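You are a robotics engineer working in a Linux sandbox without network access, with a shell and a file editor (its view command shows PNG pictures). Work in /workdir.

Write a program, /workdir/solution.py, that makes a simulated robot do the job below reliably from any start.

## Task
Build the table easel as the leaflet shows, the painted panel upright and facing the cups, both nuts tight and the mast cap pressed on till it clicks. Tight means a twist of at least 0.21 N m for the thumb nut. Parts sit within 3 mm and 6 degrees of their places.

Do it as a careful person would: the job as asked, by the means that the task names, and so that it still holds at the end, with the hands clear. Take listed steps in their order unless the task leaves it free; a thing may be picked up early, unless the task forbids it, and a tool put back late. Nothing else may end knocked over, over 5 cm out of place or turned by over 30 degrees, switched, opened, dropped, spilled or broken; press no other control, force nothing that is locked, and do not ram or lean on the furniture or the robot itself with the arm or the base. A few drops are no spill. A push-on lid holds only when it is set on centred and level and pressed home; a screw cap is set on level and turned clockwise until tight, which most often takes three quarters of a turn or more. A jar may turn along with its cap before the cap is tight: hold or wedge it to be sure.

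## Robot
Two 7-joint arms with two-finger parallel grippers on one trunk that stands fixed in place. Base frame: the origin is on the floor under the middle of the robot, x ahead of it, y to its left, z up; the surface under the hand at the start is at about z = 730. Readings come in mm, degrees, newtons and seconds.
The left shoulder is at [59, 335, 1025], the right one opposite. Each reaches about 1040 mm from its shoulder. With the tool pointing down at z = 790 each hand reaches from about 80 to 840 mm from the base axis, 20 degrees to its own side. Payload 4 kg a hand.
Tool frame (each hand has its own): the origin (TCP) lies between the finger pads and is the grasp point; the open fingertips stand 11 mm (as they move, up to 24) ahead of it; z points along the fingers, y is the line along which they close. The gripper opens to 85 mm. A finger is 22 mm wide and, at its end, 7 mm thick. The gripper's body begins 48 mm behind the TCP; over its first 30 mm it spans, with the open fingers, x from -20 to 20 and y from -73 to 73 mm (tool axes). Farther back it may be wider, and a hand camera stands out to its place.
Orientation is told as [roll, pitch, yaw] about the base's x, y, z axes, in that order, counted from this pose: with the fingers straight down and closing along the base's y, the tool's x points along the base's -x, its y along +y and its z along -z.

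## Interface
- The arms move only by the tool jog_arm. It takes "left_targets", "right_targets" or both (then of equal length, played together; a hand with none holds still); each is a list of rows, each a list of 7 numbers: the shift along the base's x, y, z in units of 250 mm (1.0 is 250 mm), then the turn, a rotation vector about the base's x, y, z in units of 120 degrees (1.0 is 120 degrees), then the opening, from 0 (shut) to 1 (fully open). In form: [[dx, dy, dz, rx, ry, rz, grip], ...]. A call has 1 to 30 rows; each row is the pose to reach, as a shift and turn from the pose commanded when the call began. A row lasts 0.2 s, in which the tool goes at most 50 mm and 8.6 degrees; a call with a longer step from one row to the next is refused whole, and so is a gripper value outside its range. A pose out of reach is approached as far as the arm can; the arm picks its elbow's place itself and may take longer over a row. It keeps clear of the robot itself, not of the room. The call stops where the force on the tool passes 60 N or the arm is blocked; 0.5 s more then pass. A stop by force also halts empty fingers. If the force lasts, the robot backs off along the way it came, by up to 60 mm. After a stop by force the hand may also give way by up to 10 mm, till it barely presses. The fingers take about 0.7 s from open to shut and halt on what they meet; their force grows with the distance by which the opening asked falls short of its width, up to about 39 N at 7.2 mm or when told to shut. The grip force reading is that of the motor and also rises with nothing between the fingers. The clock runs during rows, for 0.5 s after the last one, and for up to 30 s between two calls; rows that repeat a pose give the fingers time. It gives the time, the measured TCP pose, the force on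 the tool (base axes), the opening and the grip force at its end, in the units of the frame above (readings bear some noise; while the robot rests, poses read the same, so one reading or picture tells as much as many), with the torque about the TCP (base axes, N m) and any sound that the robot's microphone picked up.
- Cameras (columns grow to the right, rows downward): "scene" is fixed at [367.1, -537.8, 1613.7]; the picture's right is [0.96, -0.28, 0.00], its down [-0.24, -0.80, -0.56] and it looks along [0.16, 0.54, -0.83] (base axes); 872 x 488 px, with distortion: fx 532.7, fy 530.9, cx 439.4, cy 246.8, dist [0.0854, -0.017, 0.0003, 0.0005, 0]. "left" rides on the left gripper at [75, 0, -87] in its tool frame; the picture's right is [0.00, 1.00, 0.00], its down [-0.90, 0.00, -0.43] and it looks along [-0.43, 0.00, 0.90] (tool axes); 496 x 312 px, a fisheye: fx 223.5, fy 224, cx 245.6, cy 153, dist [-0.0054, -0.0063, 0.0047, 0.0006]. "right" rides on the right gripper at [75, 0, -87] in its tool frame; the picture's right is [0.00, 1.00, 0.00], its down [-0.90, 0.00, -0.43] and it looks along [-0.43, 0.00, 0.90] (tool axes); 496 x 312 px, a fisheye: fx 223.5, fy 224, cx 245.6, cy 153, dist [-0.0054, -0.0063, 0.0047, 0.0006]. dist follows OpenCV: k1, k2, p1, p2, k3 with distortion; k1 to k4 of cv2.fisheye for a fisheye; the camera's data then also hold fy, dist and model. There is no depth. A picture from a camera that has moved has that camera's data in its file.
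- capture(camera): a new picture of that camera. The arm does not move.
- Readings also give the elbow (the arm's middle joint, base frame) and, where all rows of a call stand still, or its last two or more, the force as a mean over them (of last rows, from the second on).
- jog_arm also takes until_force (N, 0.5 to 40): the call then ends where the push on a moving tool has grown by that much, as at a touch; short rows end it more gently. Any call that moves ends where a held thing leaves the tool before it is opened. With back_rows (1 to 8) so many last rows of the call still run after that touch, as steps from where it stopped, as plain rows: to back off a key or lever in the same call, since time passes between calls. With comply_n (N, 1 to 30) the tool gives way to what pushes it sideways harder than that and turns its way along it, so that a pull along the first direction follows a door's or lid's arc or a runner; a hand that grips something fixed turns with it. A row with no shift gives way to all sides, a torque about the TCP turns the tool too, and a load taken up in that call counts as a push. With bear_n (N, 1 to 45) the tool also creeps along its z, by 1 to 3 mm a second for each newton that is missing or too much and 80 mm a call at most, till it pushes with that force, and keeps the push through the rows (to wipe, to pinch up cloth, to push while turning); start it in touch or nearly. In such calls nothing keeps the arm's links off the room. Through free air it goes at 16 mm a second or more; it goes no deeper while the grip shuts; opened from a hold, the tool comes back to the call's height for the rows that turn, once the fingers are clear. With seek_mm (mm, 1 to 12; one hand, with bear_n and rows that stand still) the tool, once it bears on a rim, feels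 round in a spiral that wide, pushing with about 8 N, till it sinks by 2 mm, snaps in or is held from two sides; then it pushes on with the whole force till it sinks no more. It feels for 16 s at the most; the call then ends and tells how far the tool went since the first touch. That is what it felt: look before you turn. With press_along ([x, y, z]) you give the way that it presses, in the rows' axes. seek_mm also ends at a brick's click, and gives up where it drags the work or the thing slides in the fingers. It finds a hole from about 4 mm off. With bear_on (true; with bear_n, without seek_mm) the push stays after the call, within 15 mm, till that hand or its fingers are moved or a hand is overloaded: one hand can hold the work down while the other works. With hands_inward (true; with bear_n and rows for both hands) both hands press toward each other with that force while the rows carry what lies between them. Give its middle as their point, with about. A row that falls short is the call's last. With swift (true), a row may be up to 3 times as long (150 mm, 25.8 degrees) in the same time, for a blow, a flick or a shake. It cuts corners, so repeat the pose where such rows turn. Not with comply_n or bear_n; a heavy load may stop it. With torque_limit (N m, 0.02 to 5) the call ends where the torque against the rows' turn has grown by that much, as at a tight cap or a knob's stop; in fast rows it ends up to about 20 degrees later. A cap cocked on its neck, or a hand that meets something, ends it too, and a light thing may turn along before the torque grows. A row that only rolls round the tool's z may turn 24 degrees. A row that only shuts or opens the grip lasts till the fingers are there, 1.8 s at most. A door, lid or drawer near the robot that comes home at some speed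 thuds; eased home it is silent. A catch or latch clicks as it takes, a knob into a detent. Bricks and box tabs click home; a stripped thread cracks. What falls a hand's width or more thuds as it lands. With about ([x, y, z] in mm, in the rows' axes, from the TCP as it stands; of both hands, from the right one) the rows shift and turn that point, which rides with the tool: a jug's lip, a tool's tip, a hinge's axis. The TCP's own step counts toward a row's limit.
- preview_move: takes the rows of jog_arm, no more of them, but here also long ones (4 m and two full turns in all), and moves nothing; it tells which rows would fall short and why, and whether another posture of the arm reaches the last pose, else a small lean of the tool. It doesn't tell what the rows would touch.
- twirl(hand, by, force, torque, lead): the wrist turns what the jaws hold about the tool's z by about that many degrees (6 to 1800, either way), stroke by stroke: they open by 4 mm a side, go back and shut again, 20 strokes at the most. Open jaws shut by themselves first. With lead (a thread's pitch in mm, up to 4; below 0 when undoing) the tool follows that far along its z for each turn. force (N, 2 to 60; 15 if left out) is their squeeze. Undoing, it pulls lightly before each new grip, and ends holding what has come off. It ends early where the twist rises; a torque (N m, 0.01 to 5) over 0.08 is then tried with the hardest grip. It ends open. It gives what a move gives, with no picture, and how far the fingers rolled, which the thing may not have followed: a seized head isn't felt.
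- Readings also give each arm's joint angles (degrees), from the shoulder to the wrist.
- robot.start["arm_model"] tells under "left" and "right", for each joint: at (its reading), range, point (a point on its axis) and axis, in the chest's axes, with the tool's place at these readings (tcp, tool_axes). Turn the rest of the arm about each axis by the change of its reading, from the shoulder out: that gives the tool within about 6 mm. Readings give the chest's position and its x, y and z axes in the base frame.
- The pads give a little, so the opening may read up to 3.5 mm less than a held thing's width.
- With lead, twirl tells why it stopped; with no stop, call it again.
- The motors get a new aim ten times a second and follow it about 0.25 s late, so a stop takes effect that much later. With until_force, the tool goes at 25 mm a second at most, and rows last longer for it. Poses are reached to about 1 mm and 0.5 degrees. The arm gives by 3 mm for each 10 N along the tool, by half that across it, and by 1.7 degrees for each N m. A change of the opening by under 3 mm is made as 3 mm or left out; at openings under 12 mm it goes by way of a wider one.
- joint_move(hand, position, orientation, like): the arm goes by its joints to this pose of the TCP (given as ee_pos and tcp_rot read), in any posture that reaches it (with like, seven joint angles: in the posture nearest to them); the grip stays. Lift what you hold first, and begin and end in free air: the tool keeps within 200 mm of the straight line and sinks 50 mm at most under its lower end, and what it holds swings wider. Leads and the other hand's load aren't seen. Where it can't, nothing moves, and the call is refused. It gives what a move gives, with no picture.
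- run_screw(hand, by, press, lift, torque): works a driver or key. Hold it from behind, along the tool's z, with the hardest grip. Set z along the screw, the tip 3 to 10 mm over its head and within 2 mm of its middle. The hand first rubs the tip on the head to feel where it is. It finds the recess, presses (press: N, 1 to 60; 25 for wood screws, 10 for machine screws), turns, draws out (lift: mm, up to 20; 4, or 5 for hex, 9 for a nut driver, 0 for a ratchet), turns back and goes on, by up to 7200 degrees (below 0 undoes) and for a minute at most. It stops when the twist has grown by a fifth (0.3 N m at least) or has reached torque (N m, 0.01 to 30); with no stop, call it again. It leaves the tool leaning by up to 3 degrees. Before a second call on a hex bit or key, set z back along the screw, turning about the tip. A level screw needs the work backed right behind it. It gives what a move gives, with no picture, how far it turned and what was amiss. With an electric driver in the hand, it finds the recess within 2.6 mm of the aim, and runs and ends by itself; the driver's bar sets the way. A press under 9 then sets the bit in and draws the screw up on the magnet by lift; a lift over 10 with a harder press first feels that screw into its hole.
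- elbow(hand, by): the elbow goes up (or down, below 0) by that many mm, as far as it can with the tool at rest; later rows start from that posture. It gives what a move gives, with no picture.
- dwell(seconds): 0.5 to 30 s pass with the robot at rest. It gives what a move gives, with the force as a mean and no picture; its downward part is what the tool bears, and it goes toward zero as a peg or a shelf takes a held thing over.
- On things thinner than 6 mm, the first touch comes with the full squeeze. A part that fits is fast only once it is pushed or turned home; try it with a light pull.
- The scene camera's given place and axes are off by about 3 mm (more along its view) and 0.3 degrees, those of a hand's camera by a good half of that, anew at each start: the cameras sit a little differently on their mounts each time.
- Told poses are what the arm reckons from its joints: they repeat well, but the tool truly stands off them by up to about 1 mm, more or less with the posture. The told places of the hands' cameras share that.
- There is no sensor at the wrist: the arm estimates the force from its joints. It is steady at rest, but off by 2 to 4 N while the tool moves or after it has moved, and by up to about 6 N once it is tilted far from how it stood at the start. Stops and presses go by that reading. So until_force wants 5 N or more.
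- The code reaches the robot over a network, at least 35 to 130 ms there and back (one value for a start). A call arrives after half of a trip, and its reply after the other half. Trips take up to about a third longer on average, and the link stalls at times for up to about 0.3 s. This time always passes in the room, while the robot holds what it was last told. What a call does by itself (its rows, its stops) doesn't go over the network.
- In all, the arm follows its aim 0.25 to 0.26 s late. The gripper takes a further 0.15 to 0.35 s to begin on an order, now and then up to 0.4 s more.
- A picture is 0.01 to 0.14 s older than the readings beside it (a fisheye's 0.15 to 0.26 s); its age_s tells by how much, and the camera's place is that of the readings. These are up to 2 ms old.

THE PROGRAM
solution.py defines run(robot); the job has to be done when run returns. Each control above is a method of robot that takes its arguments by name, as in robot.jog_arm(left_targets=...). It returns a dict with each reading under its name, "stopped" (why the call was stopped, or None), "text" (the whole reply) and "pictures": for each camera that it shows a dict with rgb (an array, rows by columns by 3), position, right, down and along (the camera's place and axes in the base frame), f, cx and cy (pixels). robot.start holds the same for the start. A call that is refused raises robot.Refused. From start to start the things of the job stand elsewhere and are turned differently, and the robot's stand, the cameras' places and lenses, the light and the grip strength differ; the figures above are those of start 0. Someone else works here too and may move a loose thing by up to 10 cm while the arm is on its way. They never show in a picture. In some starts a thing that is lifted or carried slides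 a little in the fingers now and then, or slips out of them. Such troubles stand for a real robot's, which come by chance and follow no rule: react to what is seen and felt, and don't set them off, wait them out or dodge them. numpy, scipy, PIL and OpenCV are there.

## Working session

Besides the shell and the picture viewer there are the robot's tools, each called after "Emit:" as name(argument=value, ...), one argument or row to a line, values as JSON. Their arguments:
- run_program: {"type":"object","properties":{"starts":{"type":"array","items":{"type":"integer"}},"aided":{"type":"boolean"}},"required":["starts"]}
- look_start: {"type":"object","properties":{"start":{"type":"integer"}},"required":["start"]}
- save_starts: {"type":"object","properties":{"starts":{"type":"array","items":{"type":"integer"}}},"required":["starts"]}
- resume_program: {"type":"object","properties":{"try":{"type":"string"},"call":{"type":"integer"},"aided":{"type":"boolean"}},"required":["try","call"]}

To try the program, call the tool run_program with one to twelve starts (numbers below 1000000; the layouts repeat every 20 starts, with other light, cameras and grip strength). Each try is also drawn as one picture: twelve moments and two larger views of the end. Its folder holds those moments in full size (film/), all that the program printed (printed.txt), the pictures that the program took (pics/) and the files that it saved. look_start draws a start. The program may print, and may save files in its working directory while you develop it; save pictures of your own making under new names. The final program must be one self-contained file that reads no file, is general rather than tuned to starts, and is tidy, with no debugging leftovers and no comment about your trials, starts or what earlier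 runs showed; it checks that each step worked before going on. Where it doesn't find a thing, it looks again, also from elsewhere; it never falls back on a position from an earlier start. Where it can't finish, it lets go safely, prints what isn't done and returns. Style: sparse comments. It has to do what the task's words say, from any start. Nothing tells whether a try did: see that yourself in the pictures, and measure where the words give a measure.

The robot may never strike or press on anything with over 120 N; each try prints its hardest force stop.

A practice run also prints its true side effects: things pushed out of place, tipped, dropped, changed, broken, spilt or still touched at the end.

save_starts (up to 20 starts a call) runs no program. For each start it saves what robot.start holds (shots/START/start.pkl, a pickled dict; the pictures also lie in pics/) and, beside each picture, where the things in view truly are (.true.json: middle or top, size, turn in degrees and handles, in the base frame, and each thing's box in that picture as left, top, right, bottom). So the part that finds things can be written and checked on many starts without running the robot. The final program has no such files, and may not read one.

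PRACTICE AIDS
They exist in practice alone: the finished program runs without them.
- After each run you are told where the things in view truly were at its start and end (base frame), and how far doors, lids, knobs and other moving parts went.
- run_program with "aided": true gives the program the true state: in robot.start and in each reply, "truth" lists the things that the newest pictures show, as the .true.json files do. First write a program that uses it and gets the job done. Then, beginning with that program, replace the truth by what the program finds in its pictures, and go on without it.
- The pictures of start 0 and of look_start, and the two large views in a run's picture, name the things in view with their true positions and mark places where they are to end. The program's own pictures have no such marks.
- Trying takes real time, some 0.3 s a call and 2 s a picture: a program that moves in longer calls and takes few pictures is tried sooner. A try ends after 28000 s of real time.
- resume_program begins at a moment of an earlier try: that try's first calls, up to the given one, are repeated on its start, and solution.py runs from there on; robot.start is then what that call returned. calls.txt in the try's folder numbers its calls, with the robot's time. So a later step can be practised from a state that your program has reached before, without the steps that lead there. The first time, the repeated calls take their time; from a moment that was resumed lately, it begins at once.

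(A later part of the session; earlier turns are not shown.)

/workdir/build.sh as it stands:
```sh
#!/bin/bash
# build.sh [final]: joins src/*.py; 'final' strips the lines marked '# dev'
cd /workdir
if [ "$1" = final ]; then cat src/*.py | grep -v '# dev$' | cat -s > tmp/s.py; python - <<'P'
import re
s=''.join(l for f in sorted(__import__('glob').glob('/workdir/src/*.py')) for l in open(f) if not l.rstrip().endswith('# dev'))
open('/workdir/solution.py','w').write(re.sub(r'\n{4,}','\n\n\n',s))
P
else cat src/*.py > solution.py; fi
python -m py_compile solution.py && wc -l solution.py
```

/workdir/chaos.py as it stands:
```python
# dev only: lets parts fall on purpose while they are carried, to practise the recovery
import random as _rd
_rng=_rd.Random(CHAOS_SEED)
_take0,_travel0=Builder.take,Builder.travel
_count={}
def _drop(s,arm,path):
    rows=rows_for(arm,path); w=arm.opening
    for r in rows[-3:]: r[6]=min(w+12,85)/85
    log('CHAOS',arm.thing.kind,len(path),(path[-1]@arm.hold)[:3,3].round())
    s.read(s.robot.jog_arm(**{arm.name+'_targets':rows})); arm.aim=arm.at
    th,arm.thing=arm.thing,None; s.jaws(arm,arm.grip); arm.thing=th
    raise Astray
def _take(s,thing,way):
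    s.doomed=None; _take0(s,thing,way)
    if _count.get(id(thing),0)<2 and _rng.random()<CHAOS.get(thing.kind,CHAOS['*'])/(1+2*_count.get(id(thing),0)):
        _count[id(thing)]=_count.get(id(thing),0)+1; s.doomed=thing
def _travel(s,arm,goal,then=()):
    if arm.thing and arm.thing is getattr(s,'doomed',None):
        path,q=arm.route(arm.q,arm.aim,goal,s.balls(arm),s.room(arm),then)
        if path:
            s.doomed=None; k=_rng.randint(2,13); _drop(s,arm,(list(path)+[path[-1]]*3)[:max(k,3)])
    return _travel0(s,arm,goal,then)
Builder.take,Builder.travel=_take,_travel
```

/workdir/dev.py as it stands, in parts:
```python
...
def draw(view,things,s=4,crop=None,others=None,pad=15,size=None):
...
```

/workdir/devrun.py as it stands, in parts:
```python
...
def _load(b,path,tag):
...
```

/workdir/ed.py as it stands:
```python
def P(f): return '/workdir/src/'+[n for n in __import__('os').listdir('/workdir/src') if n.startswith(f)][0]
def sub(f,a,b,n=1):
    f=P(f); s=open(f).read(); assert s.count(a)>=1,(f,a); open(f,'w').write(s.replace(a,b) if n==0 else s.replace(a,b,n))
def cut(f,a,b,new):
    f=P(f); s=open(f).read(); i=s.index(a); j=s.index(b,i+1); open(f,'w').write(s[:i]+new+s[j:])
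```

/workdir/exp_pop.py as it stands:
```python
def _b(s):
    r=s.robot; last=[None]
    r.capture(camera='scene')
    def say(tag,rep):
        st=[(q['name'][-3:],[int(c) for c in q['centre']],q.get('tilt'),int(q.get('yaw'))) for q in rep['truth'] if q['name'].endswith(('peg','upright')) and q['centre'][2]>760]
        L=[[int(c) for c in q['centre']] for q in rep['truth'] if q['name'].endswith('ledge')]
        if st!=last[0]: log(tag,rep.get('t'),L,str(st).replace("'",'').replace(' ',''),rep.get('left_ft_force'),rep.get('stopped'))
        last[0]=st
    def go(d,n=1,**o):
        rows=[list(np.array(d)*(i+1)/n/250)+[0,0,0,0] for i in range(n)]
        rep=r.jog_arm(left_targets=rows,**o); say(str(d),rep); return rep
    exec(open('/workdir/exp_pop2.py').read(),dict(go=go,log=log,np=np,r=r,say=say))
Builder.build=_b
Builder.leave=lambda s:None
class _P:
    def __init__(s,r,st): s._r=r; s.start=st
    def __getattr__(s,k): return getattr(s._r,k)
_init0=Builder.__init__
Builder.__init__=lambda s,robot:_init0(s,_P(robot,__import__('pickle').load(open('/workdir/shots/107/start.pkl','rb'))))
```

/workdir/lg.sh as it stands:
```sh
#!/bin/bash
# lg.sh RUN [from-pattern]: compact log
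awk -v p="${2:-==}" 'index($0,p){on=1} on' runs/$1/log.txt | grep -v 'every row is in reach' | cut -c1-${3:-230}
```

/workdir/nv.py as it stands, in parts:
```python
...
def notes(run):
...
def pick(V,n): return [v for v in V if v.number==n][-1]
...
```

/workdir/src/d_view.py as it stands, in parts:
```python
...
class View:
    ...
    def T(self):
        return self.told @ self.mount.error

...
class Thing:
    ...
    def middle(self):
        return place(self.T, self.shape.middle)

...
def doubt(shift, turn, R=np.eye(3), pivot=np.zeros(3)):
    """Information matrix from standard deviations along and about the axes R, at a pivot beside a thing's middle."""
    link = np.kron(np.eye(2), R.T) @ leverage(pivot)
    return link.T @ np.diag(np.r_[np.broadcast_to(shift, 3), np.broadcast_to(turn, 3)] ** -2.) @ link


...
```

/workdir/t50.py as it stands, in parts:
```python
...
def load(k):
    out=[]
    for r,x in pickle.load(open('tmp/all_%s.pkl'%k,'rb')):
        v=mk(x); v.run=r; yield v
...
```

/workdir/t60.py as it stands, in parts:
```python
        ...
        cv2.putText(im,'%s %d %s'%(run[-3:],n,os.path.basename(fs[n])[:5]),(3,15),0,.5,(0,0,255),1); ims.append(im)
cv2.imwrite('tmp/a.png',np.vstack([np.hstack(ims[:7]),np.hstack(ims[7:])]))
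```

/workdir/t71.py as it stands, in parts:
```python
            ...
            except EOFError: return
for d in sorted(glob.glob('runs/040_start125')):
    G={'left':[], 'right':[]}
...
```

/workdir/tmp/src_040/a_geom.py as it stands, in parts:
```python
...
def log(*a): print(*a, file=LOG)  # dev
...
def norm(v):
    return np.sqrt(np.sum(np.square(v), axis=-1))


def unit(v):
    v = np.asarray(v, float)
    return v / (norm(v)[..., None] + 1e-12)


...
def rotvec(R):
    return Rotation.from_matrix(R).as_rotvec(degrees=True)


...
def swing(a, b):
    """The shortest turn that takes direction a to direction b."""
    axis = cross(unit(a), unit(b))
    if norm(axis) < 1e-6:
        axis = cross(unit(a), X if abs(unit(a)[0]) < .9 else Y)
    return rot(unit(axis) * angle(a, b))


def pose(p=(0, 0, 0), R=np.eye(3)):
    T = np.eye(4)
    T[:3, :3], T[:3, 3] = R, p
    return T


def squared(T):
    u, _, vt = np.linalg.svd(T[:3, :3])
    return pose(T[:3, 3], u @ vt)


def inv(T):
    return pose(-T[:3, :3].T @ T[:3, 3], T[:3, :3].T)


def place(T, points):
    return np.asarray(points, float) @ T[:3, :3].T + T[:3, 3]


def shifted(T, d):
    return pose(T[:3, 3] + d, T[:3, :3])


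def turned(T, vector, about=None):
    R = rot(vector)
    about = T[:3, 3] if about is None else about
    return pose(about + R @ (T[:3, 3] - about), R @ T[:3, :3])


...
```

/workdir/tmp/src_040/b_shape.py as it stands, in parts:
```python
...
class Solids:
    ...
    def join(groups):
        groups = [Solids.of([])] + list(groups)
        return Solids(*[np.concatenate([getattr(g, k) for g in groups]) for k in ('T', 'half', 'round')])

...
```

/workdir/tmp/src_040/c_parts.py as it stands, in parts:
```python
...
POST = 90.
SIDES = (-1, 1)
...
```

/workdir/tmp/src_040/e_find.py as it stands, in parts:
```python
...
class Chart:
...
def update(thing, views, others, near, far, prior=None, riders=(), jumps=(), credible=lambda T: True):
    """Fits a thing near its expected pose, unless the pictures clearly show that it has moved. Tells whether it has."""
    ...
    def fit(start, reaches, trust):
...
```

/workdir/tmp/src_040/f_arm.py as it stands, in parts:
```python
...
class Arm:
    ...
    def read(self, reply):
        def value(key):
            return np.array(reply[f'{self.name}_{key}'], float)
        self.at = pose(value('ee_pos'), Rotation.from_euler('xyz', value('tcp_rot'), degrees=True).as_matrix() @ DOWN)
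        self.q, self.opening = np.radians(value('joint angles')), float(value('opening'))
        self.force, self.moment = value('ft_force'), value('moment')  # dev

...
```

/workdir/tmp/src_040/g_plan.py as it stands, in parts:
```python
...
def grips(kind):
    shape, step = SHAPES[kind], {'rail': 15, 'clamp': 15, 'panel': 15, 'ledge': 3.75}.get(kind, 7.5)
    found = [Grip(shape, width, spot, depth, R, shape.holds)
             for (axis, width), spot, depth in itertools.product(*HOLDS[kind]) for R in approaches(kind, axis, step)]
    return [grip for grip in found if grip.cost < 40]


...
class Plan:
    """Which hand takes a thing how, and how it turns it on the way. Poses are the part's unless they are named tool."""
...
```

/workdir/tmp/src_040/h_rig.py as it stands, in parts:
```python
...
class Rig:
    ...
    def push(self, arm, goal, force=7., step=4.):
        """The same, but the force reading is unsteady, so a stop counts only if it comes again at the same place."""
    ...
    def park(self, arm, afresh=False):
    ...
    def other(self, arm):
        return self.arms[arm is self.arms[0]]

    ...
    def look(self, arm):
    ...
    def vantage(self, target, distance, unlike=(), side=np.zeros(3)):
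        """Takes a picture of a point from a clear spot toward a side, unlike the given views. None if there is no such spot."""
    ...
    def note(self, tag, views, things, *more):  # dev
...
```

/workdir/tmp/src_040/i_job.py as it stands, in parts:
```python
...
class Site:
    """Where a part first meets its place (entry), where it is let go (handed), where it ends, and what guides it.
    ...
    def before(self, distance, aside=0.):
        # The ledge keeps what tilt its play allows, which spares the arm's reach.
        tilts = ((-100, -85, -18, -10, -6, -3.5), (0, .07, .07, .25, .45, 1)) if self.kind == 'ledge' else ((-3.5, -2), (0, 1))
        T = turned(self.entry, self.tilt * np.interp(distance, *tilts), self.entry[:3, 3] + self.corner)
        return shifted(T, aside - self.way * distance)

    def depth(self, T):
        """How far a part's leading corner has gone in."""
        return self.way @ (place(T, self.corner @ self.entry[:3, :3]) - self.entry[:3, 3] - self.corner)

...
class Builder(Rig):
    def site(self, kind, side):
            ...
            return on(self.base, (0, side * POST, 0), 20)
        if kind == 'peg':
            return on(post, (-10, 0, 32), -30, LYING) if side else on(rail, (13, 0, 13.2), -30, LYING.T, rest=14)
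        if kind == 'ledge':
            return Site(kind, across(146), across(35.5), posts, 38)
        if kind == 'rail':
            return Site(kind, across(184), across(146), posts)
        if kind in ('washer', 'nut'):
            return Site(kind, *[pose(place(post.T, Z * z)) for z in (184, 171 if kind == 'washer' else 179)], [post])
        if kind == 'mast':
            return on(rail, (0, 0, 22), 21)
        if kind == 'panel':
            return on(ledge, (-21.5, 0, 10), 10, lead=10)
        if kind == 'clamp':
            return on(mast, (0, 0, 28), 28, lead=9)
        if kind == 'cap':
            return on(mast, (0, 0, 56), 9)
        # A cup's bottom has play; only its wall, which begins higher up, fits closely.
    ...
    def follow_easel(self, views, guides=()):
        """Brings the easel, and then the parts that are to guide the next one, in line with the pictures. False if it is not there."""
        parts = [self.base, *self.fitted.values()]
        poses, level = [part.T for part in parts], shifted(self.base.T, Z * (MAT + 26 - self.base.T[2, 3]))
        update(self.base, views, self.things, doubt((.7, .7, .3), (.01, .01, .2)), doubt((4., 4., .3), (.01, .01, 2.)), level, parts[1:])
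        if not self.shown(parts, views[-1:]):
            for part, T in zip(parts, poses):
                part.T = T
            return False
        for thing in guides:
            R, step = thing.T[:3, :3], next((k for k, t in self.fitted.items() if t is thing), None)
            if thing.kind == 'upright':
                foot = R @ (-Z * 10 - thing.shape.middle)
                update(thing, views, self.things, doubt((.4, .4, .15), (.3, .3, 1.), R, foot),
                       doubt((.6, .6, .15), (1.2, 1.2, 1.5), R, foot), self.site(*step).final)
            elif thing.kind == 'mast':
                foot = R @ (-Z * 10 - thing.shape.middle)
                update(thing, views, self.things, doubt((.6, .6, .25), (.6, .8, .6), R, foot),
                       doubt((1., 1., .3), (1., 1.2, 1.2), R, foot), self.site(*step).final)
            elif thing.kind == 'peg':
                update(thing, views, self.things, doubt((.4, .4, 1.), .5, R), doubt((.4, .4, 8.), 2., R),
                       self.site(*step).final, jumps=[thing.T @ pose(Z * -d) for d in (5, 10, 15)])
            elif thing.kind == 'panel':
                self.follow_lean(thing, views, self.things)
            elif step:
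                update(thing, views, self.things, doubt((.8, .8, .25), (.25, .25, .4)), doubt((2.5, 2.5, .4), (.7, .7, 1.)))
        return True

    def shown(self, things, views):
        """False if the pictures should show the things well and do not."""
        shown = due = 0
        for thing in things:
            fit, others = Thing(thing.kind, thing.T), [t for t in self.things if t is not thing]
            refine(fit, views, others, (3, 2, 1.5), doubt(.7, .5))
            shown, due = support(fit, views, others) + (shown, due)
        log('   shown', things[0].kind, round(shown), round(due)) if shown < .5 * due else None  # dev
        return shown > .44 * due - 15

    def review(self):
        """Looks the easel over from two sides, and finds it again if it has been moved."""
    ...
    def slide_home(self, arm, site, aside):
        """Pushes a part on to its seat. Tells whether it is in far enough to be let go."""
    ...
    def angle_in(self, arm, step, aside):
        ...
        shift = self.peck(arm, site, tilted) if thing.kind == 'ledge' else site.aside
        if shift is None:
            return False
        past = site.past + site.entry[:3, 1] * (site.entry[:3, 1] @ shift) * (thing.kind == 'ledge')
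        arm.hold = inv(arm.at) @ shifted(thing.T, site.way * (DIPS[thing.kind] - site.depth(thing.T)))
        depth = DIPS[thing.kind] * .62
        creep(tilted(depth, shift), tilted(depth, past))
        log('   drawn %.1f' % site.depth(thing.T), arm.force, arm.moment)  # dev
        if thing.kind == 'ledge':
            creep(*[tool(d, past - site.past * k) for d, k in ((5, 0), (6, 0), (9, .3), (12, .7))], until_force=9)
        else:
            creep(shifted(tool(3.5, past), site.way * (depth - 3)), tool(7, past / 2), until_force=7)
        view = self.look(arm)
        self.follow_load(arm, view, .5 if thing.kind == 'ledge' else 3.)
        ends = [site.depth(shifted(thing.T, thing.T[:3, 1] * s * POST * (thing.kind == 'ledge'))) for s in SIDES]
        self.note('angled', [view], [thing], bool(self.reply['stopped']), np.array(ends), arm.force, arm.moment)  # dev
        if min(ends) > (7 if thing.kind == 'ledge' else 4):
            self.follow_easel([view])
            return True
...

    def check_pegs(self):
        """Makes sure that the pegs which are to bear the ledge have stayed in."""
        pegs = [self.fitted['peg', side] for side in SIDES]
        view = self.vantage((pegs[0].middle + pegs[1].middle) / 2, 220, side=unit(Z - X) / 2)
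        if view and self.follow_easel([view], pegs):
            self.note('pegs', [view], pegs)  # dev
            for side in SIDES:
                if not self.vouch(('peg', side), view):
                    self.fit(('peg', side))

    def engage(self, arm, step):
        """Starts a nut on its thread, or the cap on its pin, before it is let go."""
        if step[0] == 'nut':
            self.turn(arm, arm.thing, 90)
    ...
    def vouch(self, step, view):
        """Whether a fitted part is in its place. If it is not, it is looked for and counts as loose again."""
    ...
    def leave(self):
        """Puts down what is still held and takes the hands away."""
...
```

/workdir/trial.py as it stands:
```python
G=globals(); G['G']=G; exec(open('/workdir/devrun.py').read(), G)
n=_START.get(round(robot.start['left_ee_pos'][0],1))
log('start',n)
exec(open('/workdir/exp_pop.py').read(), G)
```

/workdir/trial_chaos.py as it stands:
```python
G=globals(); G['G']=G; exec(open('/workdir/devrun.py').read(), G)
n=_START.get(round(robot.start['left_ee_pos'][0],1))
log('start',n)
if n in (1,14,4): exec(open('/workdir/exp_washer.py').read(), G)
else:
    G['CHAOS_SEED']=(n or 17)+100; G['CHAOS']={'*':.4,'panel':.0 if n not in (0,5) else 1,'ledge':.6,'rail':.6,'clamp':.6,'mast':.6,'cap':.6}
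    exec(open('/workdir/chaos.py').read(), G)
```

```bash
cd /workdir && bash lg.sh 040_start125 "== ('nut', 1" 175 | grep  'review\|done\|sight\|moved' | cut -c1-170 | sed 's/hold \[[^]]*\]//; s/  */ /g' | awk 'NR<16 || /review|done/' | head -30;  python - <<'E'
from nv import *
V=notes('040_start125'); ims=[]
for n in (86,87,91,92,93,95):
    v=pick(V,n); ts=[t for t in v.things if t.kind in('upright','rail') or t.kind in('washer','nut') and t.T[2,3]>900]
    w=[t for t in ts if t.kind=='washer' and t.middle[1]>100]
    im=draw(v,ts,crop=w,others=v.things,pad=32,size=450).copy(); cv2.putText(im,'%d %s'%(n,v.tag),(3,15),0,.5,(255,255,255),1); ims.append(im)
cv2.imwrite('tmp/a.png',np.vstack([np.hstack([cv2.resize(i,(450,450)) for i in ims[k:k+3]]) for k in (0,3)])[...,::-1])
E
```

```text
 moved upright -12 11 86 0 [-1.4 0.8 -0. -0.4 -0.7 0. ]
677 sight #[91] nut m0.67 upright m0.25 site [-1.6 0.4 0. 0. 0. 0. ]
679 sight #[92] nut m0.63 upright m0.66 site [ 0.3 1. -0.1 0. 0. 0. ]
689 sight #[93] nut m0.66 upright m0.69 site [ 3.1 -0.7 0.1 0. 0. 0. ]
705 sight #[94] nut m0.66 upright m0.64 site [ 1.4 -0.2 -0. 0. 0. 0. ]
721 sight #[95] nut m0.66 upright m0.63 site [ 0.6 0.4 -0. 0. 0. 0. ]
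738 sight #[96] nut m0.67 upright m0.55 site [ 0.5 -0.3 0. 0. 0. 0. ]
754 sight #[97] nut m0.65 upright m0.51 site [-0.7 0.8 -0. 0. 0. 0. ]
770 sight #[98] nut m0.64 upright m0.55 site [ 1. -1. 0. 0. 0. 0.]
786 sight #[99] nut m0.64 upright m0.52 site [-0.1 -0.2 -0. 0. 0. 0. ]
 moved upright 17 69 241 4 [ 1. -2.5 0. 1.2 1. 0.7]
831 review #[102, 103] base m0.00 upright m0.72 upright m0.50 peg m0.00 peg m0.00 ledge m0.24 rail m0.00 washer m0.09 washer m0.41 nut m0.48
 moved upright -1 1 68 17 [ 1.2 -2. -0.1 1.2 0.7 -0. ]
862 sight #[106] nut m0.67 upright m0.24 site [-0.3 0.4 0. 0. 0. 0. ]
 moved upright -10 11 173 18 [-1. -2.9 -0. 2.2 0.1 -1.2]
1008 review #[117, 118] base m0.00 upright m0.62 upright m0.23 peg m0.00 peg m0.00 ledge m0.10 rail m0.00 washer m0.06 washer m0.41 nut m0.42
1172 review #[132, 133] base m0.00 upright m0.42 upright m0.05 peg m0.00 peg m0.00 ledge m0.02 rail m0.00 washer m0.01 washer m0.29 nut m0.37
1348 review #[147, 148] base m0.00 upright m0.34 upright m0.06 peg m0.00 peg m0.00 ledge m0.00 rail m0.00 washer m0.16 washer m0.22 nut m0.31
1517 review #[162, 163] base m0.00 upright m0.33 upright m0.06 peg m0.00 peg m0.00 ledge m0.00 rail m0.00 washer m0.15 washer m0.35 nut m0.32
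1698 review #[177, 178] base m0.00 upright m0.33 upright m0.07 peg m0.00 peg m0.00 ledge m0.00 rail m0.00 washer m0.07 washer m0.29 nut m0.36
1749 done #[183] nut m0.75 [-0. -0.7 0. -0. 0. -0.1]
1908 review #[185, 186] base m0.02 upright m0.06 upright m0.22 peg m0.00 peg m0.02 ledge m0.04 rail m0.00 washer m0.57 washer m0.21 nut m0.65 nut m0.34
```

View /workdir/tmp/a.png

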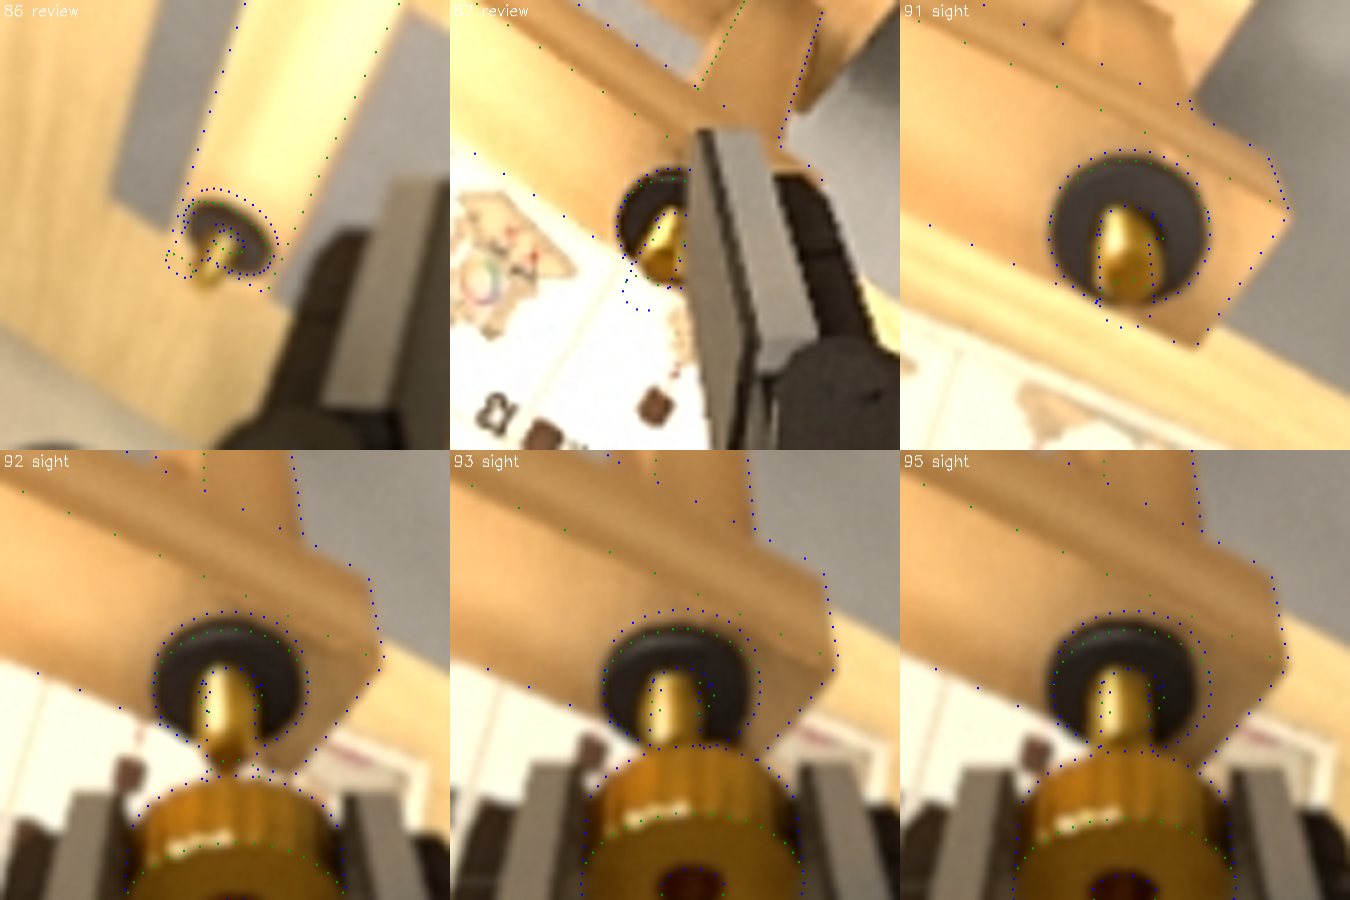

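```bash
cd /workdir && python - <<'E'
from ed import *
sub('i',"""        for thing in guides:
            R, step = thing.T[:3, :3], next((k for k, t in self.fitted.items() if t is thing), None)
            if thing.kind == 'upright':
                foot = R @ (-Z * 10 - thing.shape.middle)
                update(thing, views, self.things, doubt((.4, .4, .15), (.3, .3, 1.), R, foot),
                       doubt((.6, .6, .15), (1.2, 1.2, 1.5), R, foot), self.site(*step).final)
""","""        for thing in sorted(guides, key=lambda t: t.kind == 'upright'):
            R, step = thing.T[:3, :3], next((k for k, t in self.fitted.items() if t is thing), None)
            if thing.kind == 'upright':
                self.follow_post(step[1], views)
""")
sub('i',"""    def shown(self, things, views):
""",'''    def follow_post(self, side, views):
        """Measures how an upright leans. Its stud is hard to see, but keeps to the holes of what has been put over it."""
        post, due = self.fitted['upright', side], self.site('upright', side).final
        holes = [place(self.fitted[k].T, p) for k, p in ((('rail', 0), (0, side * POST, 22)), (('washer', side), Z)) if k in self.fitted]
        foot, lean = place(due, -Z * 10), .35 if holes else 1.2
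        if holes:
            post.T = due = turned(due, rotvec(swing(due[:3, 2], np.mean(holes, 0) - foot)), foot)
        near, far = (doubt((d, d, .15), turn, due[:3, :3], foot - post.middle) for d, turn in ((.4, (.3, .3, 1.)), (.6, (lean, lean, 1.5))))
        update(post, views, self.things, near, far, due)

    def shown(self, things, views):
''')
sub('i',"""            return Site(kind, *[pose(place(post.T, Z * z)) for z in (184, 171 if kind == 'washer' else 179)], [post])
""","""            guides = [post, rail] + [self.fitted.get(('washer', side))] * (kind == 'nut')
            return Site(kind, *[pose(place(post.T, Z * z)) for z in (184, 171 if kind == 'washer' else 179)], guides)
""")
E
./build.sh; grep -n "def swing" -A7 src/a_geom.py; cat dev.py | head -20; cat t61.py | head -30
```

```text
2830 solution.py
51:def swing(a, b):
52-    """The shortest turn that takes direction a to direction b."""
53-    axis = cross(unit(a), unit(b))
54-    if norm(axis) < 1e-6:
55-        axis = cross(unit(a), X if abs(unit(a)[0]) < .9 else Y)
56-    return rot(unit(axis) * angle(a, b))
57-
58-
import glob,pickle,sys,time,os
os.environ.setdefault('OPENBLAS_NUM_THREADS','1')
exec(''.join(open(f).read() for f in sorted(glob.glob('/workdir/src/*.py'))))
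np.set_printoptions(precision=2,suppress=True,linewidth=190)
CAM=pose(EYE,np.array([[0,1,0],[-.9037,0,-.4281],[-.4281,0,.9037]]).T)
def views_of(path):
    P=pickle.load(open(path,'rb')); M={'left':Mount(),'right':Mount()}; out=[]; fs={}
    names=sorted(glob.glob(os.path.dirname(path)+'/pics/*.png'))[-len(P):]
    for c,name in zip(P,names+[None]*99):
        if c['model']!='fisheye': out.append(None); continue
        if 'hands' in c: h=c['cam']; p,R,w=c['hands'][h]; tool=pose(p,R)
        else:
            h='left' if 'left' in name else 'right'; w=85
            tool=pose(c['position'],np.array([c[k] for k in ('right','down','along')]).T)@inv(CAM)
        v=View(c,tool,w,M[h]); v.truth=c.get('truth'); v.hand=h; v.hands=c.get('hands'); out.append(v)
    return out
def survey(n): return views_of(glob.glob(f'/workdir/runs/01[23]_start{n}/pics.pkl')[0])
def draw(view,things,s=4,crop=None,others=None,pad=15,size=None):
    uv=np.concatenate([view.project(place(t.T,t.shape.hull)) for t in (crop or things)])
    x0,y0=np.maximum(uv.min(0)-pad,0).astype(int); x1,y1=np.minimum(uv.max(0)+pad,[496,312]).astype(int)
# replay the first follow_load after each grip with the present code; prints where it differs from the run's
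import dev, glob, json
from nv import *
said=[]
dev.log=lambda *a: said.append(a)
class R: pass
st=pickle.load(open('shots/0/start.pkl','rb')); r=R(); r.start=st
for run in sys.argv[1:]:
    V=notes(run); take=None
    fs=[f for f in sorted(glob.glob('runs/%s/pics/*.png'%run),key=lambda f:int(os.path.basename(f).split('_')[0])) if not os.path.basename(f).startswith('000')]
    for v in V:
        b=v.before
        if v.tag=='take': take=v.number
        if v.tag not in('sight','stage') or take is None or not b or not b['held']: continue
        B=Builder(r); B.things=[Thing(k,squared(T)) for k,T in b['things']]
        a=B.arms[0]; a.at=v.tool; a.thing=t=B.things[b['held']]; a.seat=b['seat']; a.plan=R(); a.plan.grip=R(); a.plan.grip.width=b['width']
        if t.kind in('panel','washer'): take=None; continue
        pic=json.load(open(fs[take+1][:-3]+'json')); pic['rgb']=cv2.imread(fs[take+1])[...,::-1].copy()
        pic={k:np.array(x) if isinstance(x,list) else x for k,x in pic.items()}; pic.setdefault('f',pic.get('fx'))
        g=v.mount.grey; old=View(pic,camera_pose(pic)@inv(inv(v.tool)@v.told),v.width,v.mount); v.mount.grey=g
        a.hold=inv(a.at)@t.T; a.glimpse=old,a.hold; was=t.T; said.clear(); take=None
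        B.follow_load(a,v)
        d=offset(t.T,v.things[b['held']].T,t.shape.middle)
        if norm(d[:3])>.7 or norm(d[3:])>1.5: print(run[-3:],v.number,t.kind,'old',offset(v.things[b['held']].T,was,t.shape.middle).round(1),'m%.2f'%merit(v.things[b['held']],[v],[x for x in B.things if x is not t]),'new',offset(t.T,was,t.shape.middle).round(1),'m%.2f'%merit(t,[v],B.things),[s[0] for s in said],flush=True)
```

```bash
cd /workdir && cat > t72.py <<'E'
# replay the sights before washers/nuts: new stud estimate minus the old one, and catches in the run
import dev, re
from nv import *
dev.log=lambda *a: None
class R: pass
r=R(); r.start=pickle.load(open('shots/0/start.pkl','rb'))
for run in sys.argv[1:]:
    V=notes(run); L=open('runs/%s/log.txt'%run).read(); out=[]; seen=set()
    for a,b in zip(V,V[1:]):
        if not(a.tag==b.tag=='sight' and a.before['held'] and b.number==a.number+1): continue
        B=Builder(r); B.things=[Thing(k,squared(T)) for k,T in a.before['things']]; B.mat,B.base=B.things[:2]
        held=B.things[a.before['held']]
        if held.kind not in('washer','nut'): continue
        B.fitted={k:B.things[i] for k,i in a.before['fitted'].items()}
        step=(held.kind,1 if (held.kind,-1) in B.fitted else -1)
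        if step in seen: continue
        seen.add(step)
        B.follow_easel([a],B.site(*step).guides); held.T=b.things[a.before['held']].T
        B.follow_easel([a,b],B.site(*step).guides)
        old=place(b.things[a.before['fitted']['upright',step[1]]].T,Z*184); new=B.site(*step).entry[:3,3]
        seg=L[L.index('sight #[%d]'%b.number):]; seg=seg[:seg.index(' done #')] if ' done #' in seg else seg
        tr=''
        nx=[v for v in V if v.number>b.number and v.tag=='done']
        if b.truth and nx and held.kind=='nut':
            q=[q for q in nx[0].truth if 'nut' in q['name'] and norm(np.array(q['centre'][:2])-old[:2])<9]
            if q: tr=' e%s>%s'%((old-q[0]['centre'])[:2].round(1),(new-q[0]['centre'])[:2].round(1))
        out.append('%s%+d %s c%d%s'%(step[0][0],step[1],(new-old)[:2].round(1),seg.count('caught'),tr))
    print(run[-3:],re.sub(r'\[ +','[',re.sub(' +',' ',' | '.join(out))),flush=True)
E
ls -d runs/026_* runs/040_* runs/037_* | while read d; do [ -f $d/notes.pkl ] && basename $d; done | xargs -P 8 -n 2 python t72.py | sort
```

```text
104 w-1 [-0.2 -0.4] c0 | w+1 [0.1 -0. ] c0 | n-1 [-0.8 -0.3] c0 | n+1 [-0.8 -0.4] c0
105 w-1 [-0.4 0.3] c0 | w+1 [-0.1 0.1] c0 | n-1 [0.1 0.1] c0 | n+1 [-1.5 -0.7] c0
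106 w-1 [0.2 -0. ] c0 | w+1 [-0.2 0. ] c0 | n-1 [-0.1 0.1] c0 | n+1 [-1.2 -0.8] c0
107 w-1 [-0.1 -0.2] c6 | w+1 [0.1 -0.3] c0 | n-1 [-0.3 -0.2] c0 | n+1 [-0.2 0.1] c0
t49 w-1 [0. -0.1] c0 | w+1 [0.1 -0.1] c0 | n-1 [-0.4 0.3] c0 e[0.6 0.1]>[0.3 0.4] | n+1 [-0.4 0.2] c0 e[-0.3 -0.6]>[-0.8 -0.3]
t62 w-1 [-0. 0.1] c0 | w+1 [-0.1 0.2] c0 | n-1 [-0.4 0.5] c0 e[-0.2 -0.1]>[-0.6 0.4] | n+1 [-0.8 0. ] c0 e[-0.4 0.4]>[-1.1 0.4]
t63 w-1 [-0.1 -0. ] c0 | w+1 [0. -0.2] c0 | n-1 [-0.3 -0.8] c0 e[-0.6 0.8]>[-0.8 0. ] | n+1 [-3.4 0.9] c2 e[-0.4 -0.5]>[-3.8 0.4]
t64 w-1 [0. 0.] c0 | w+1 [0.1 0.1] c0 | n-1 [-0.3 -0.2] c0 e[0.1 -0.1]>[-0.2 -0.4] | n+1 [-0.3 -0.1] c0 e[-1.1 0. ]>[-1.5 -0.1]
t66 w-1 [-0.3 -0.1] c0 | w+1 [-0.1 -0.2] c0 | n-1 [0. 0.2] c0 e[-0.3 1. ]>[-0.3 1.1] | n+1 [-0.3 -0.2] c0 e[-1.8 0.7]>[-2.1 0.5]
t72 w-1 [-0. 0.] c0 | w+1 [0.2 -0.1] c0 | n-1 [-0.3 0.2] c0 e[1.2 0.5]>[0.9 0.7] | n+1 [-0.3 0.1] c0 e[0.2 0.8]>[-0.1 0.9]
t74 w-1 [0.1 -0.2] c0 | w+1 [-0. -0.2] c0 | n-1 [-0.4 -0.1] c0 e[-0.3 -0.6]>[-0.7 -0.7] | n+1 [-1.8 -1.1] c1 e[1.1 0.5]>[-0.7 -0.5]
t75 w-1 [-0.1 0. ] c0 | w+1 [0.4 0. ] c0 | n-1 [-0.3 -0.1] c0 e[-0. 0.7]>[-0.3 0.7] | n+1 [-0. -0.3] c0 e[-1.4 -0.2]>[-1.4 -0.5]
t76 w-1 [0.3 -0.2] c6 | w+1 [-0. 0.1] c0 | n-1 [-0.2 -0.3] c0 e[0.4 -0. ]>[0.3 -0.4] | n+1 [-2.5 0.2] c0 e[-2.9 -1.2]>[-5.4 -1.1]
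t78 w-1 [-0. -0.1] c0 | w+1 [0.1 0.1] c0 | n-1 [0.5 0.4] c3 e[-1.5 0.6]>[-1.1 1. ] | n+1 [-0.1 0. ] c0 e[0. -0.1]>[-0.1 -0.1]xargs: python: terminated by signal 9
xargs: python: terminated by signal 9
```

```bash
cd /workdir && free -g | head -2; nproc; sed -i "s/q=\[q for q in nx\[0\].truth if 'nut' in/q=[q for q in b.truth if 'washer' in/; s/out.append('%s%+d/(step==('nut',1) or norm(new-old)>.8 or 'caught' in seg) and out.append('%s%+d/" t72.py; ls -d runs/026_* runs/040_* runs/037_* | while read d; do [ -f $d/notes.pkl ] && basename $d; done | xargs -P 3 -n 1 python t72.py | sort
```

```text
               total        used        free      shared  buff/cache   available
Mem:               3           0           3           0           0           3
2
104 n-1 [-0.8 -0.3] c0 | n+1 [-0.8 -0.4] c0
105 n+1 [-1.5 -0.7] c0
106 n+1 [-1.2 -0.8] c0
107 w-1 [-0.1 -0.2] c6 | n+1 [-0.2 0.1] c0
108 n-1 [-0.6 -0. ] c3 | n+1 [-1.3 -0.8] c0
109 n+1 [-2.7 -0. ] c1
110 n+1 [-0. -0.6] c0
111 n+1 [-1.5 -1.1] c0
112 n+1 [-1.5 0.3] c0
113 w-1 [0.1 0.1] c1 | w+1 [0.1 0. ] c1 | n+1 [-0. 0.1] c0
114 n+1 [-0.3 -0. ] c0
115 n-1 [-1.5 -0.4] c0 | n+1 [-0.8 0.3] c0
116 n+1 [-2.2 0.2] c0
117 n-1 [-0.2 -0.2] c3 | n+1 [-0.3 0.1] c0
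118 
119 n+1 [-1.6 -0.9] c0
120 w-1 [0. -0.] c3 | n-1 [-0.8 -1. ] c0 | n+1 [-0.9 0.2] c0
121 n+1 [-1. -0.8] c9
122 n+1 [-0.6 0.2] c0
123 n+1 [-1.3 0. ] c0
124 n+1 [-0.6 -0.4] c0
125 n-1 [-0. -0.] c1 | n+1 [-3.7 -2.6] c120
126 
127 w-1 [0.1 0. ] c1 | n-1 [-0.8 -0.6] c0 | n+1 [-1.6 -0.7] c6
t49 n+1 [-0.4 0.2] c0 e[0.7 -0.6]>[0.2 -0.3]
t62 n+1 [-0.8 0. ] c0 e[0.6 0.4]>[-0.1 0.4]
t63 n-1 [-0.3 -0.8] c0 e[-0.6 0.8]>[-0.8 0. ] | n+1 [-3.4 0.9] c2 e[6.6 -1.5]>[3.2 -0.6]
t64 n+1 [-0.3 -0.1] c0 e[0.9 0. ]>[0.5 -0.1]
t66 n+1 [-0.3 -0.2] c0 e[1.2 0.7]>[0.9 0.5]
t67 n+1 [-1.2 -1. ] c1 e[0.6 1.7]>[-0.6 0.8]
t72 n+1 [-0.3 0.1] c0 e[0.2 0.8]>[-0.1 0.9]
t73 n+1 [-0.1 0.1] c4 e[-0.2 0.6]>[-0.3 0.6]
t74 n+1 [-1.8 -1.1] c1 e[2.1 0.5]>[0.3 -0.5]
t75 n+1 [-0. -0.3] c0 e[0.6 -0.2]>[0.6 -0.5]
t76 w-1 [0.3 -0.2] c6 | n+1 [-2.5 0.2] c0 e[2.1 -1.2]>[-0.4 -1.1]
t78 n-1 [0.5 0.4] c3 e[-1.5 0.6]>[-1.1 1. ] | n+1 [-0.1 0. ] c0 e[1. -0.1]>[0.9 -0.1]
```

```bash
cd /workdir && python - <<'E'
from ed import *
sub('i',"""            if thing.kind == 'ledge':
                self.check_pegs()
""","""            for side in self.lost_pegs() if thing.kind == 'ledge' else ():
                self.fit(('peg', side))
""")
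sub('i','''    def check_pegs(self):
        """Makes sure that the pegs which are to bear the ledge have stayed in."""
        pegs = [self.fitted['peg', side] for side in SIDES]
        view = self.vantage((pegs[0].middle + pegs[1].middle) / 2, 220, side=unit(Z - X) / 2)
        if view and self.follow_easel([view], pegs):
            self.note('pegs', [view], pegs)  # dev
            for side in SIDES:
                if not self.vouch(('peg', side), view):
                    self.fit(('peg', side))

    def engage(self, arm, step):
        """Starts a nut on its thread, or the cap on its pin, before it is let go."""
''','''    def lost_pegs(self):
        """Looks at the pegs that are to bear the ledge. Gives the sides on which they have not stayed in."""
        steps = [('peg', side) for side in SIDES if ('peg', side) in self.fitted]
        view = self.vantage(place(self.base.T, [-28, 0, 22]), 230, side=unit(Z / 3 - X))
        if view and self.follow_easel([view], [self.fitted[step] for step in steps]):
            self.note('pegs', [view], [self.fitted[step] for step in steps], unit(view.T[:3, 3] - self.base.T[:3, 3]))  # dev
            for step in steps:
                self.vouch(step, view)
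        return [side for side in SIDES if ('peg', side) not in self.fitted]

    def check_bearing(self, arm, site):
        """The ledge shakes the posts on its way down. If that has cost it a peg, it is lifted off again."""
        with contextlib.suppress(Blocked):
            self.lost_pegs()
        with contextlib.suppress(Blocked):
            self.park(self.other(arm))
        if not all(('peg', side) in self.fitted for side in SIDES):
            path = [site.before(-depth) for depth in (100, 85, 18)] + [shifted(site.before(-12), Z * 16)]
            for T in path:
                self.push(arm, T @ inv(arm.hold), 12, 5)
                log('   lifted', site.depth(arm.thing.T), arm.force)  # dev
            raise Misfit

    def engage(self, arm, step):
        """Makes sure that the ledge is borne, or starts a nut on its thread or the cap on its pin, before it is let go."""
        if step[0] == 'ledge':
            self.check_bearing(arm, self.site(*step))
''')
E
./build.sh; cat exp_peg.py; python - <<'E'
import pickle
with open('/workdir/runs/040_start126/states.pkl','rb') as f:
    while True:
        try: k,st=pickle.load(f); print(k,st['t'],end='; ')
        except EOFError: break
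E
awk '$2>209 && $2<216' runs/040_start126/calls.txt
```

```text
2845 solution.py
import pickle
_init0=Builder.__init__
class _P:
    def __init__(s,r,st): s._r=r; s.start=st
    def __getattr__(s,k): return getattr(s._r,k)
def _init(s,robot):
    _init0(s,_P(robot,pickle.load(open('/workdir/shots/107/start.pkl','rb'))))
    _load(s,'/workdir/runs/037_start107/states.pkl',('peg',0)); s.read(robot.start)
    for a in s.arms: a.trail=[a.aim]
Builder.__init__=_init
_probe0=Builder.probe
def _probe(s,arm,site,depth,aside):
    if depth>12 and not hasattr(s,'forced'):
        s.forced=1
        try:
            s.feel(arm, site.before(-12, aside) @ inv(arm.hold), 6, 2)
        except Astray:
            log('real slip'); raise
        log('forced slip'); arm.thing.T=shifted(arm.thing.T,site.way*3); raise Astray
    return _probe0(s,arm,site,depth,aside)
Builder.probe=_probe
def _b(s):
    s.fit(('peg',0)); log('proud',s.proud(0))
    s.spare(s.reseat,0)
    s.leave(); s.review(); log('proud',s.proud(0))
Builder.build=_b
('upright', -1) 11.5; ('upright', 1) 65.2; ('peg', -1) 147.0; ('peg', 1) 183.3; ('ledge', 0) 212.4; ('rail', 0) 276.2; 126 209.2 s jog_arm
127 210.0 s jog_arm
128 211.2 s jog_arm
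129 212.4 s jog_arm
130 212.5 s capture
131 214.3 s jog_arm
132 214.4 s capture
```

```bash
cd /workdir && cat > exp_lift.py <<'E'
import pickle
_init0=Builder.__init__
class _P:
    def __init__(s,r,st): s._r=r; s.start=st
    def __getattr__(s,k): return getattr(s._r,k)
def _init(s,robot):
    _init0(s,_P(robot,pickle.load(open('/workdir/shots/107/start.pkl','rb'))))
    _load(s,'/workdir/runs/040_start126/states.pkl',('ledge',0)); s.read(robot.dwell(seconds=.5))
    for a in s.arms: a.aim=a.at; a.trail=[a.aim]
    s.arms[0].grip=0
Builder.__init__=_init
def _once(owner,name,f):
    d=owner if isinstance(owner,dict) else None
    old=d[name] if d else getattr(owner,name)
    def g(*a,**k):
        d.__setitem__(name,old) if d else setattr(owner,name,old)
        return f(*a,**k)
    d.__setitem__(name,g) if d else setattr(owner,name,g)
_once(Builder,'lost_pegs',lambda s:[])
_once(Builder,'unwind',lambda s:None)
_once(globals(),'plan',lambda arms,*a:Plan(arms[0],grips('ledge')[0],np.eye(4),np.eye(4),[64,64]))
def _take(s,thing,way):
    with open('/workdir/runs/040_start126/notes.pkl','rb') as f:
        while True:
            d=pickle.load(f)
            if d['n']==45: break
    a=way.arm; a.source=thing.T
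    thing.T=[T for k,T,_ in d['things'] if k=='ledge'][0]
    a.thing,a.plan,a.hold=thing,way,inv(d['tool'])@thing.T; a.seat=a.hold; a.glimpse=s.look(a),a.hold
_once(Builder,'take',_take)
_once(Builder,'insert',lambda s,arm,step:s.slide_home(arm,s.site(*step),0.))
def _b(s):
    s.fit(('ledge',0)); s.fit(('rail',0)); s.leave(); s.review()
Builder.build=_b
E
head -3 trial_chaos.py > trial.py; echo "exec(open('/workdir/exp_lift.py').read(), G)" >> trial.py
```

```text
(no output)
```

Emit:
resume_program(
  try="040_start126",
  call=156,
  aided=true,
)

```text
start 126: the program ran to its end; ended at 1402 s after 799 calls; force stops 0; side effects: none; picture: runs/050_start126/film.png
truly, at the start (base frame, mm): easel upright middle [502.0, 240.0, 752.0], turned -90.0 degrees; thick washer middle [365.0, -135.0, 752.0], turned -90.0 degrees; white water cup middle [459.0, -304.0, 759.0], turned -84.0 degrees; easel upright middle [502.0, 296.0, 752.0], turned -90.0 degrees; thick washer middle [365.0, -185.0, 752.0], turned -90.0 degrees; white water cup middle [551.0, -315.0, 759.0], turned -45.0 degrees; dark peg middle [453.0, -125.0, 750.0], turned -90.0 degrees; dark peg middle [453.0, -177.0, 750.0], turned -90.0 degrees; dark peg middle [437.0, -229.0, 750.0], turned -90.0 degrees; grooved ledge middle [375.0, 55.0, 757.0], turned -90.0 degrees; easel cross rail middle [490.0, 360.0, 753.0], turned 0.0 degrees; short mast middle [412.0, 427.0, 749.0], turned -90.0 degrees; painted panel middle [598.0, -245.0, 817.0], turned -90.0 degrees; panel clamp middle [373.0, 497.0, 743.0], turned -25.0 degrees; thumb nut middle [390.0, -273.0, 749.0], turned -95.0 degrees; thumb nut middle [352.0, -227.0, 749.0], turned -13.0 degrees
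truly, at the end (base frame, mm): easel upright middle [562.0, -38.0, 850.0], turned -90.0 degrees; thick washer middle [365.0, -135.0, 752.0], turned -90.0 degrees; white water cup middle [459.0, -304.0, 759.0], turned -84.0 degrees; easel upright middle [561.0, 141.0, 850.0], turned -90.0 degrees; thick washer middle [365.0, -185.0, 752.0], turned -90.0 degrees; white water cup middle [551.0, -315.0, 759.0], turned -45.0 degrees; dark peg middle [523.0, -34.0, 775.0], turned -66.0 degrees; dark peg middle [437.0, -230.0, 750.0], turned -93.0 degrees; grooved ledge middle [555.0, 53.0, 809.0], turned -90.0 degrees; easel cross rail middle [490.0, 359.0, 753.0], turned -1.0 degrees; short mast middle [412.0, 427.0, 749.0], turned -90.0 degrees; painted panel middle [597.0, -245.0, 817.0], turned -90.0 degrees; panel clamp middle [373.0, 497.0, 743.0], turned -25.0 degrees; thumb nut middle [390.0, -273.0, 749.0], turned -95.0 degrees; thumb nut middle [352.0, -227.0, 749.0], turned -13.0 degrees
Not done: the rail could not be put in place; still to fit: rail, washer, nut, mast, peg, panel, clamp, cap, cup
```

```bash
cd /workdir; grep -v 'travel\|slip?\|miss' runs/050_start126/log.txt | sed 's/  */ /g' | cut -c1-170 | head -60
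```

```text
start None
== ('ledge', 0) t=257.4 cpu=1 mem=89
plan ('ledge', 0) left w50 [-7. 0. 10.] c8.8 (z[ 0. -0. 1.] x[ 1. 0. -0.] s730) (z[0. 0. 1.] x[1. 0. 0.] s783) [64 64]
 home False left -0.5 off [0.3 0.7 0. ] [-1.7 1.2 0.6] [-0.35 -0.43 0.12]
 moved ledge 147 211 562 3 [-0.2 2.1 -0.2 3.6 0.2 0.2]
267 done #[41] ledge m0.15 e[-0.8 4.3 9.3] t4/6 [-0.4 2.5 -0.2 3.6 0.2 0.2]
 shown base 657 1546
270 again #[42] ledge m0.15 e[-0.8 4.3 9.3] t4/6
 moved base 20 170 1360 9 [-0.8 -2.6 -0. -0. 0. -0.9]
 moved ledge 189 283 656 16 [-2.4 -4.7 -0.2 1.2 0.5 0.5]
279 again #[43] ledge m0.27 e[-4.1 -3.4 9.2] t5/6
== ('rail', 0) t=279.0 cpu=4 mem=105
plan ('rail', 0) left w26 [ 0. 0. 11.] c5.3 (z[ 0. 0. -1.] x[-1. -0. -0.] s435) (z[ 0. 0. -1.] x[0. 1. 0.] s619) [40 40]
284 take #[44] rail m0.88 e[-0.1 -0.2 0.7] t0/0 [-0.1 0.2 -0. -0. -0. -0.1]
 grip 26.1 26 [-0.15 0.01 0.15 -0.07 0.23 0.17] [-0.15 0.01 0.25]
300 sight #[46] rail m0.69 e[ 0.1 -0.8 1.1] t0/0 upright m0.00 e[-1.9 2.2 -0.1] t0/2 upright m0.00 e[ 0.4 2.2 -0. ] t0/2 hold [ 0.1 -0.1 0. -0.1 0.2 0.1] site [ 0.2 2.3 -
302 sight #[47] rail m0.71 e[ 0.3 -0.6 0.6] t0/0 upright m0.00 e[-1.1 2.8 -0. ] t0/2 upright m0.16 e[ -1. 182.4 -0. ] t0/2 hold [-0.1 0. -0.1 -0. -0.1 -0. ] site [0.2 0.3
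 caught -1.0 [0.2 0.7 1.7]
 caught -1.0 [-1. 0.7 6.4]
311 sight #[48] rail m0.72 e[-0.2 -0.1 0.8] t0/0 upright m0.00 e[-0.7 3.2 -0. ] t0/2 upright m0.22 e[ 0.2 2.5 -0. ] t0/2 hold [0. 0. 0. 0. 0.1 0. ] site [0.3 0.1 0. 0. 0.
 caught -1.1 [-0.8 0.4 1.2]
 caught -1.0 [0.3 1.4 0.3]
 caught -1.2 [1.6 0. 6.5]
324 sight #[49] rail m0.74 e[-0.4 -0.5 0.8] t0/0 upright m0.00 e[ 0.7 3.2 -0. ] t0/2 upright m0.14 e[1.2 2.5 0. ] t0/2 hold [ 0. -0. 0. -0. -0.1 -0. ] site [ 1. -0. 0. 0.
 caught -1.0 [-0.3 0.9 5.9]
 caught -0.9 [0.4 1.5 1.2]
 caught -1.2 [-0.9 0.2 5.9]
337 sight #[50] rail m0.78 e[-0.5 -0.7 0.7] t0/0 upright m0.00 e[ 0.8 3.3 -0. ] t0/2 upright m0.12 e[2.5 3.6 0. ] t1/2 hold [ 0. -0. -0. 0. 0.2 0. ] site [ 0.3 0.1 -0. 0.
 caught -1.1 [0.6 1.8 2.5]
 caught -1.3 [0.3 0.6 1. ]
 caught -1.1 [-0.3 0.9 1.2]
349 sight #[51] rail m0.76 e[-0.2 -0.8 0.2] t0/0 upright m0.00 e[-0.6 3.4 -0. ] t0/2 upright m0.18 e[ -0.9 182.9 0. ] t0/2 hold [-0. 0. -0. -0. -0. -0.] site [-1.2 0.2 0.
 caught -1.1 [-1. 0.5 0.8]
 caught -1.1 [0.7 0.6 1. ]
 caught -1.0 [-0.7 0.1 6.6]
362 sight #[52] rail m0.76 e[-0.5 -0.2 1.1] t0/0 upright m0.00 e[-0.3 3.4 -0. ] t0/2 upright m0.17 e[ -0.9 182.9 0. ] t0/2 hold [ 0.1 0. 0. -0. 0.1 0. ] site [ 0.1 0. -0.
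 caught -1.1 [-2.3 2.4 5.8]
 caught -0.9 [0. 0.3 6.2]
 caught -1.0 [-2.3 0.8 1.9]
375 sight #[53] rail m0.75 e[-0.1 -0.6 1.2] t0/0 upright m0.00 e[-0.4 3.5 -0. ] t0/2 upright m0.15 e[ -0.9 183. 0. ] t0/2 hold [-0.1 0. -0.1 -0. 0.1 -0. ] site [ 0. 0.2 0
 caught -1.0 [-0.6 1.9 1.7]
 caught -1.0 [0.6 1.3 0.4]
 caught -1.0 [0. 0.1 0.4]
388 sight #[54] rail m0.73 e[-0.6 -0.4 0.7] t0/0 upright m0.00 e[-0.5 3.6 -0. ] t0/2 upright m0.22 e[ -0.7 183.2 0. ] t0/2 hold [-0. 0. -0. 0. -0.2 -0. ] site [ 0.2 0.1 0
misfit
394 stage #[55] rail m0.82 e[ 0.2 -0.3 0.4] t0/0
401 inspect #[56] rail m0.85 e[ 0.1 -0.2 -0.1] t0/0
 moved ledge 233 314 915 56 [ 2.2 9.1 -0.3 0.7 -0.5 -0.7]
 moved upright 23 229 488 4 [-0.3 -3.6 0. 1.9 0.1 1.4]
 moved upright 55 271 590 9 [-0.2 -4. 0. 2.1 -0.1 0.3]
423 review #[57, 58] base m0.74 e[ 0.5 -0.2 0.1] t0/0 upright m0.70 e[-0.4 -0.6 0.1] t2/2 upright m0.78 e[-0.1 -0.1 0.1] t2/2 peg m0.00 e[37. -1.1 25.1] t90/82 peg m0.00 
plan ('rail', 0) left w26 [ 0. 0. 11.] c5.3 (z[ 0. -0. -1.] x[-1. -0. -0.] s435) (z[-0. 0. -1.] x[-0. 1. 0.] s621) [40 40]
426 take #[59] rail m0.88 e[ 0.5 -0.1 -0.1] t0/0 [ 0.3 0.2 0. 0. -0.1 -0. ]
 grip 26.1 26 [ 0.36 0.28 0.14 -0.1 0.06 0.11] [0.36 0.28 0.04]
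437 sight #[61] rail m0.70 e[-0.2 -0.3 -0.1] t0/0 upright m0.01 e[-0.4 3.6 -0. ] t0/2 upright m0.00 e[-0.1 4.6 0. ] t0/2 hold [ 0. -0.1 -0. -0.1 0. -0. ] site [ 0. 8. -0.
439 sight #[62] rail m0.71 e[-0.1 -0.5 -0. ] t0/0 upright m0.00 e[-0.6 3.3 -0. ] t0/2 upright m0.21 e[ -1.6 183.2 0. ] t0/2 hold [-0.3 -0. -0.2 -0. -0.1 0. ] site [-0.5 -
 caught -0.6 [0.2 1.2 1.8]
 caught -0.6 [-1.4 0. 1.4]
447 sight #[63] rail m0.73 e[ 0.1 -0.6 0.5] t0/0 upright m0.00 e[-0.5 3.2 -0. ] t0/2 upright m0.19 e[ -1.1 182.7 0. ] t0/2 hold [ 0. 0. 0. -0. 0.1 -0. ] site [ 0.4 -0.4 -
 caught -0.7 [-1.2 1.5 0. ]
```

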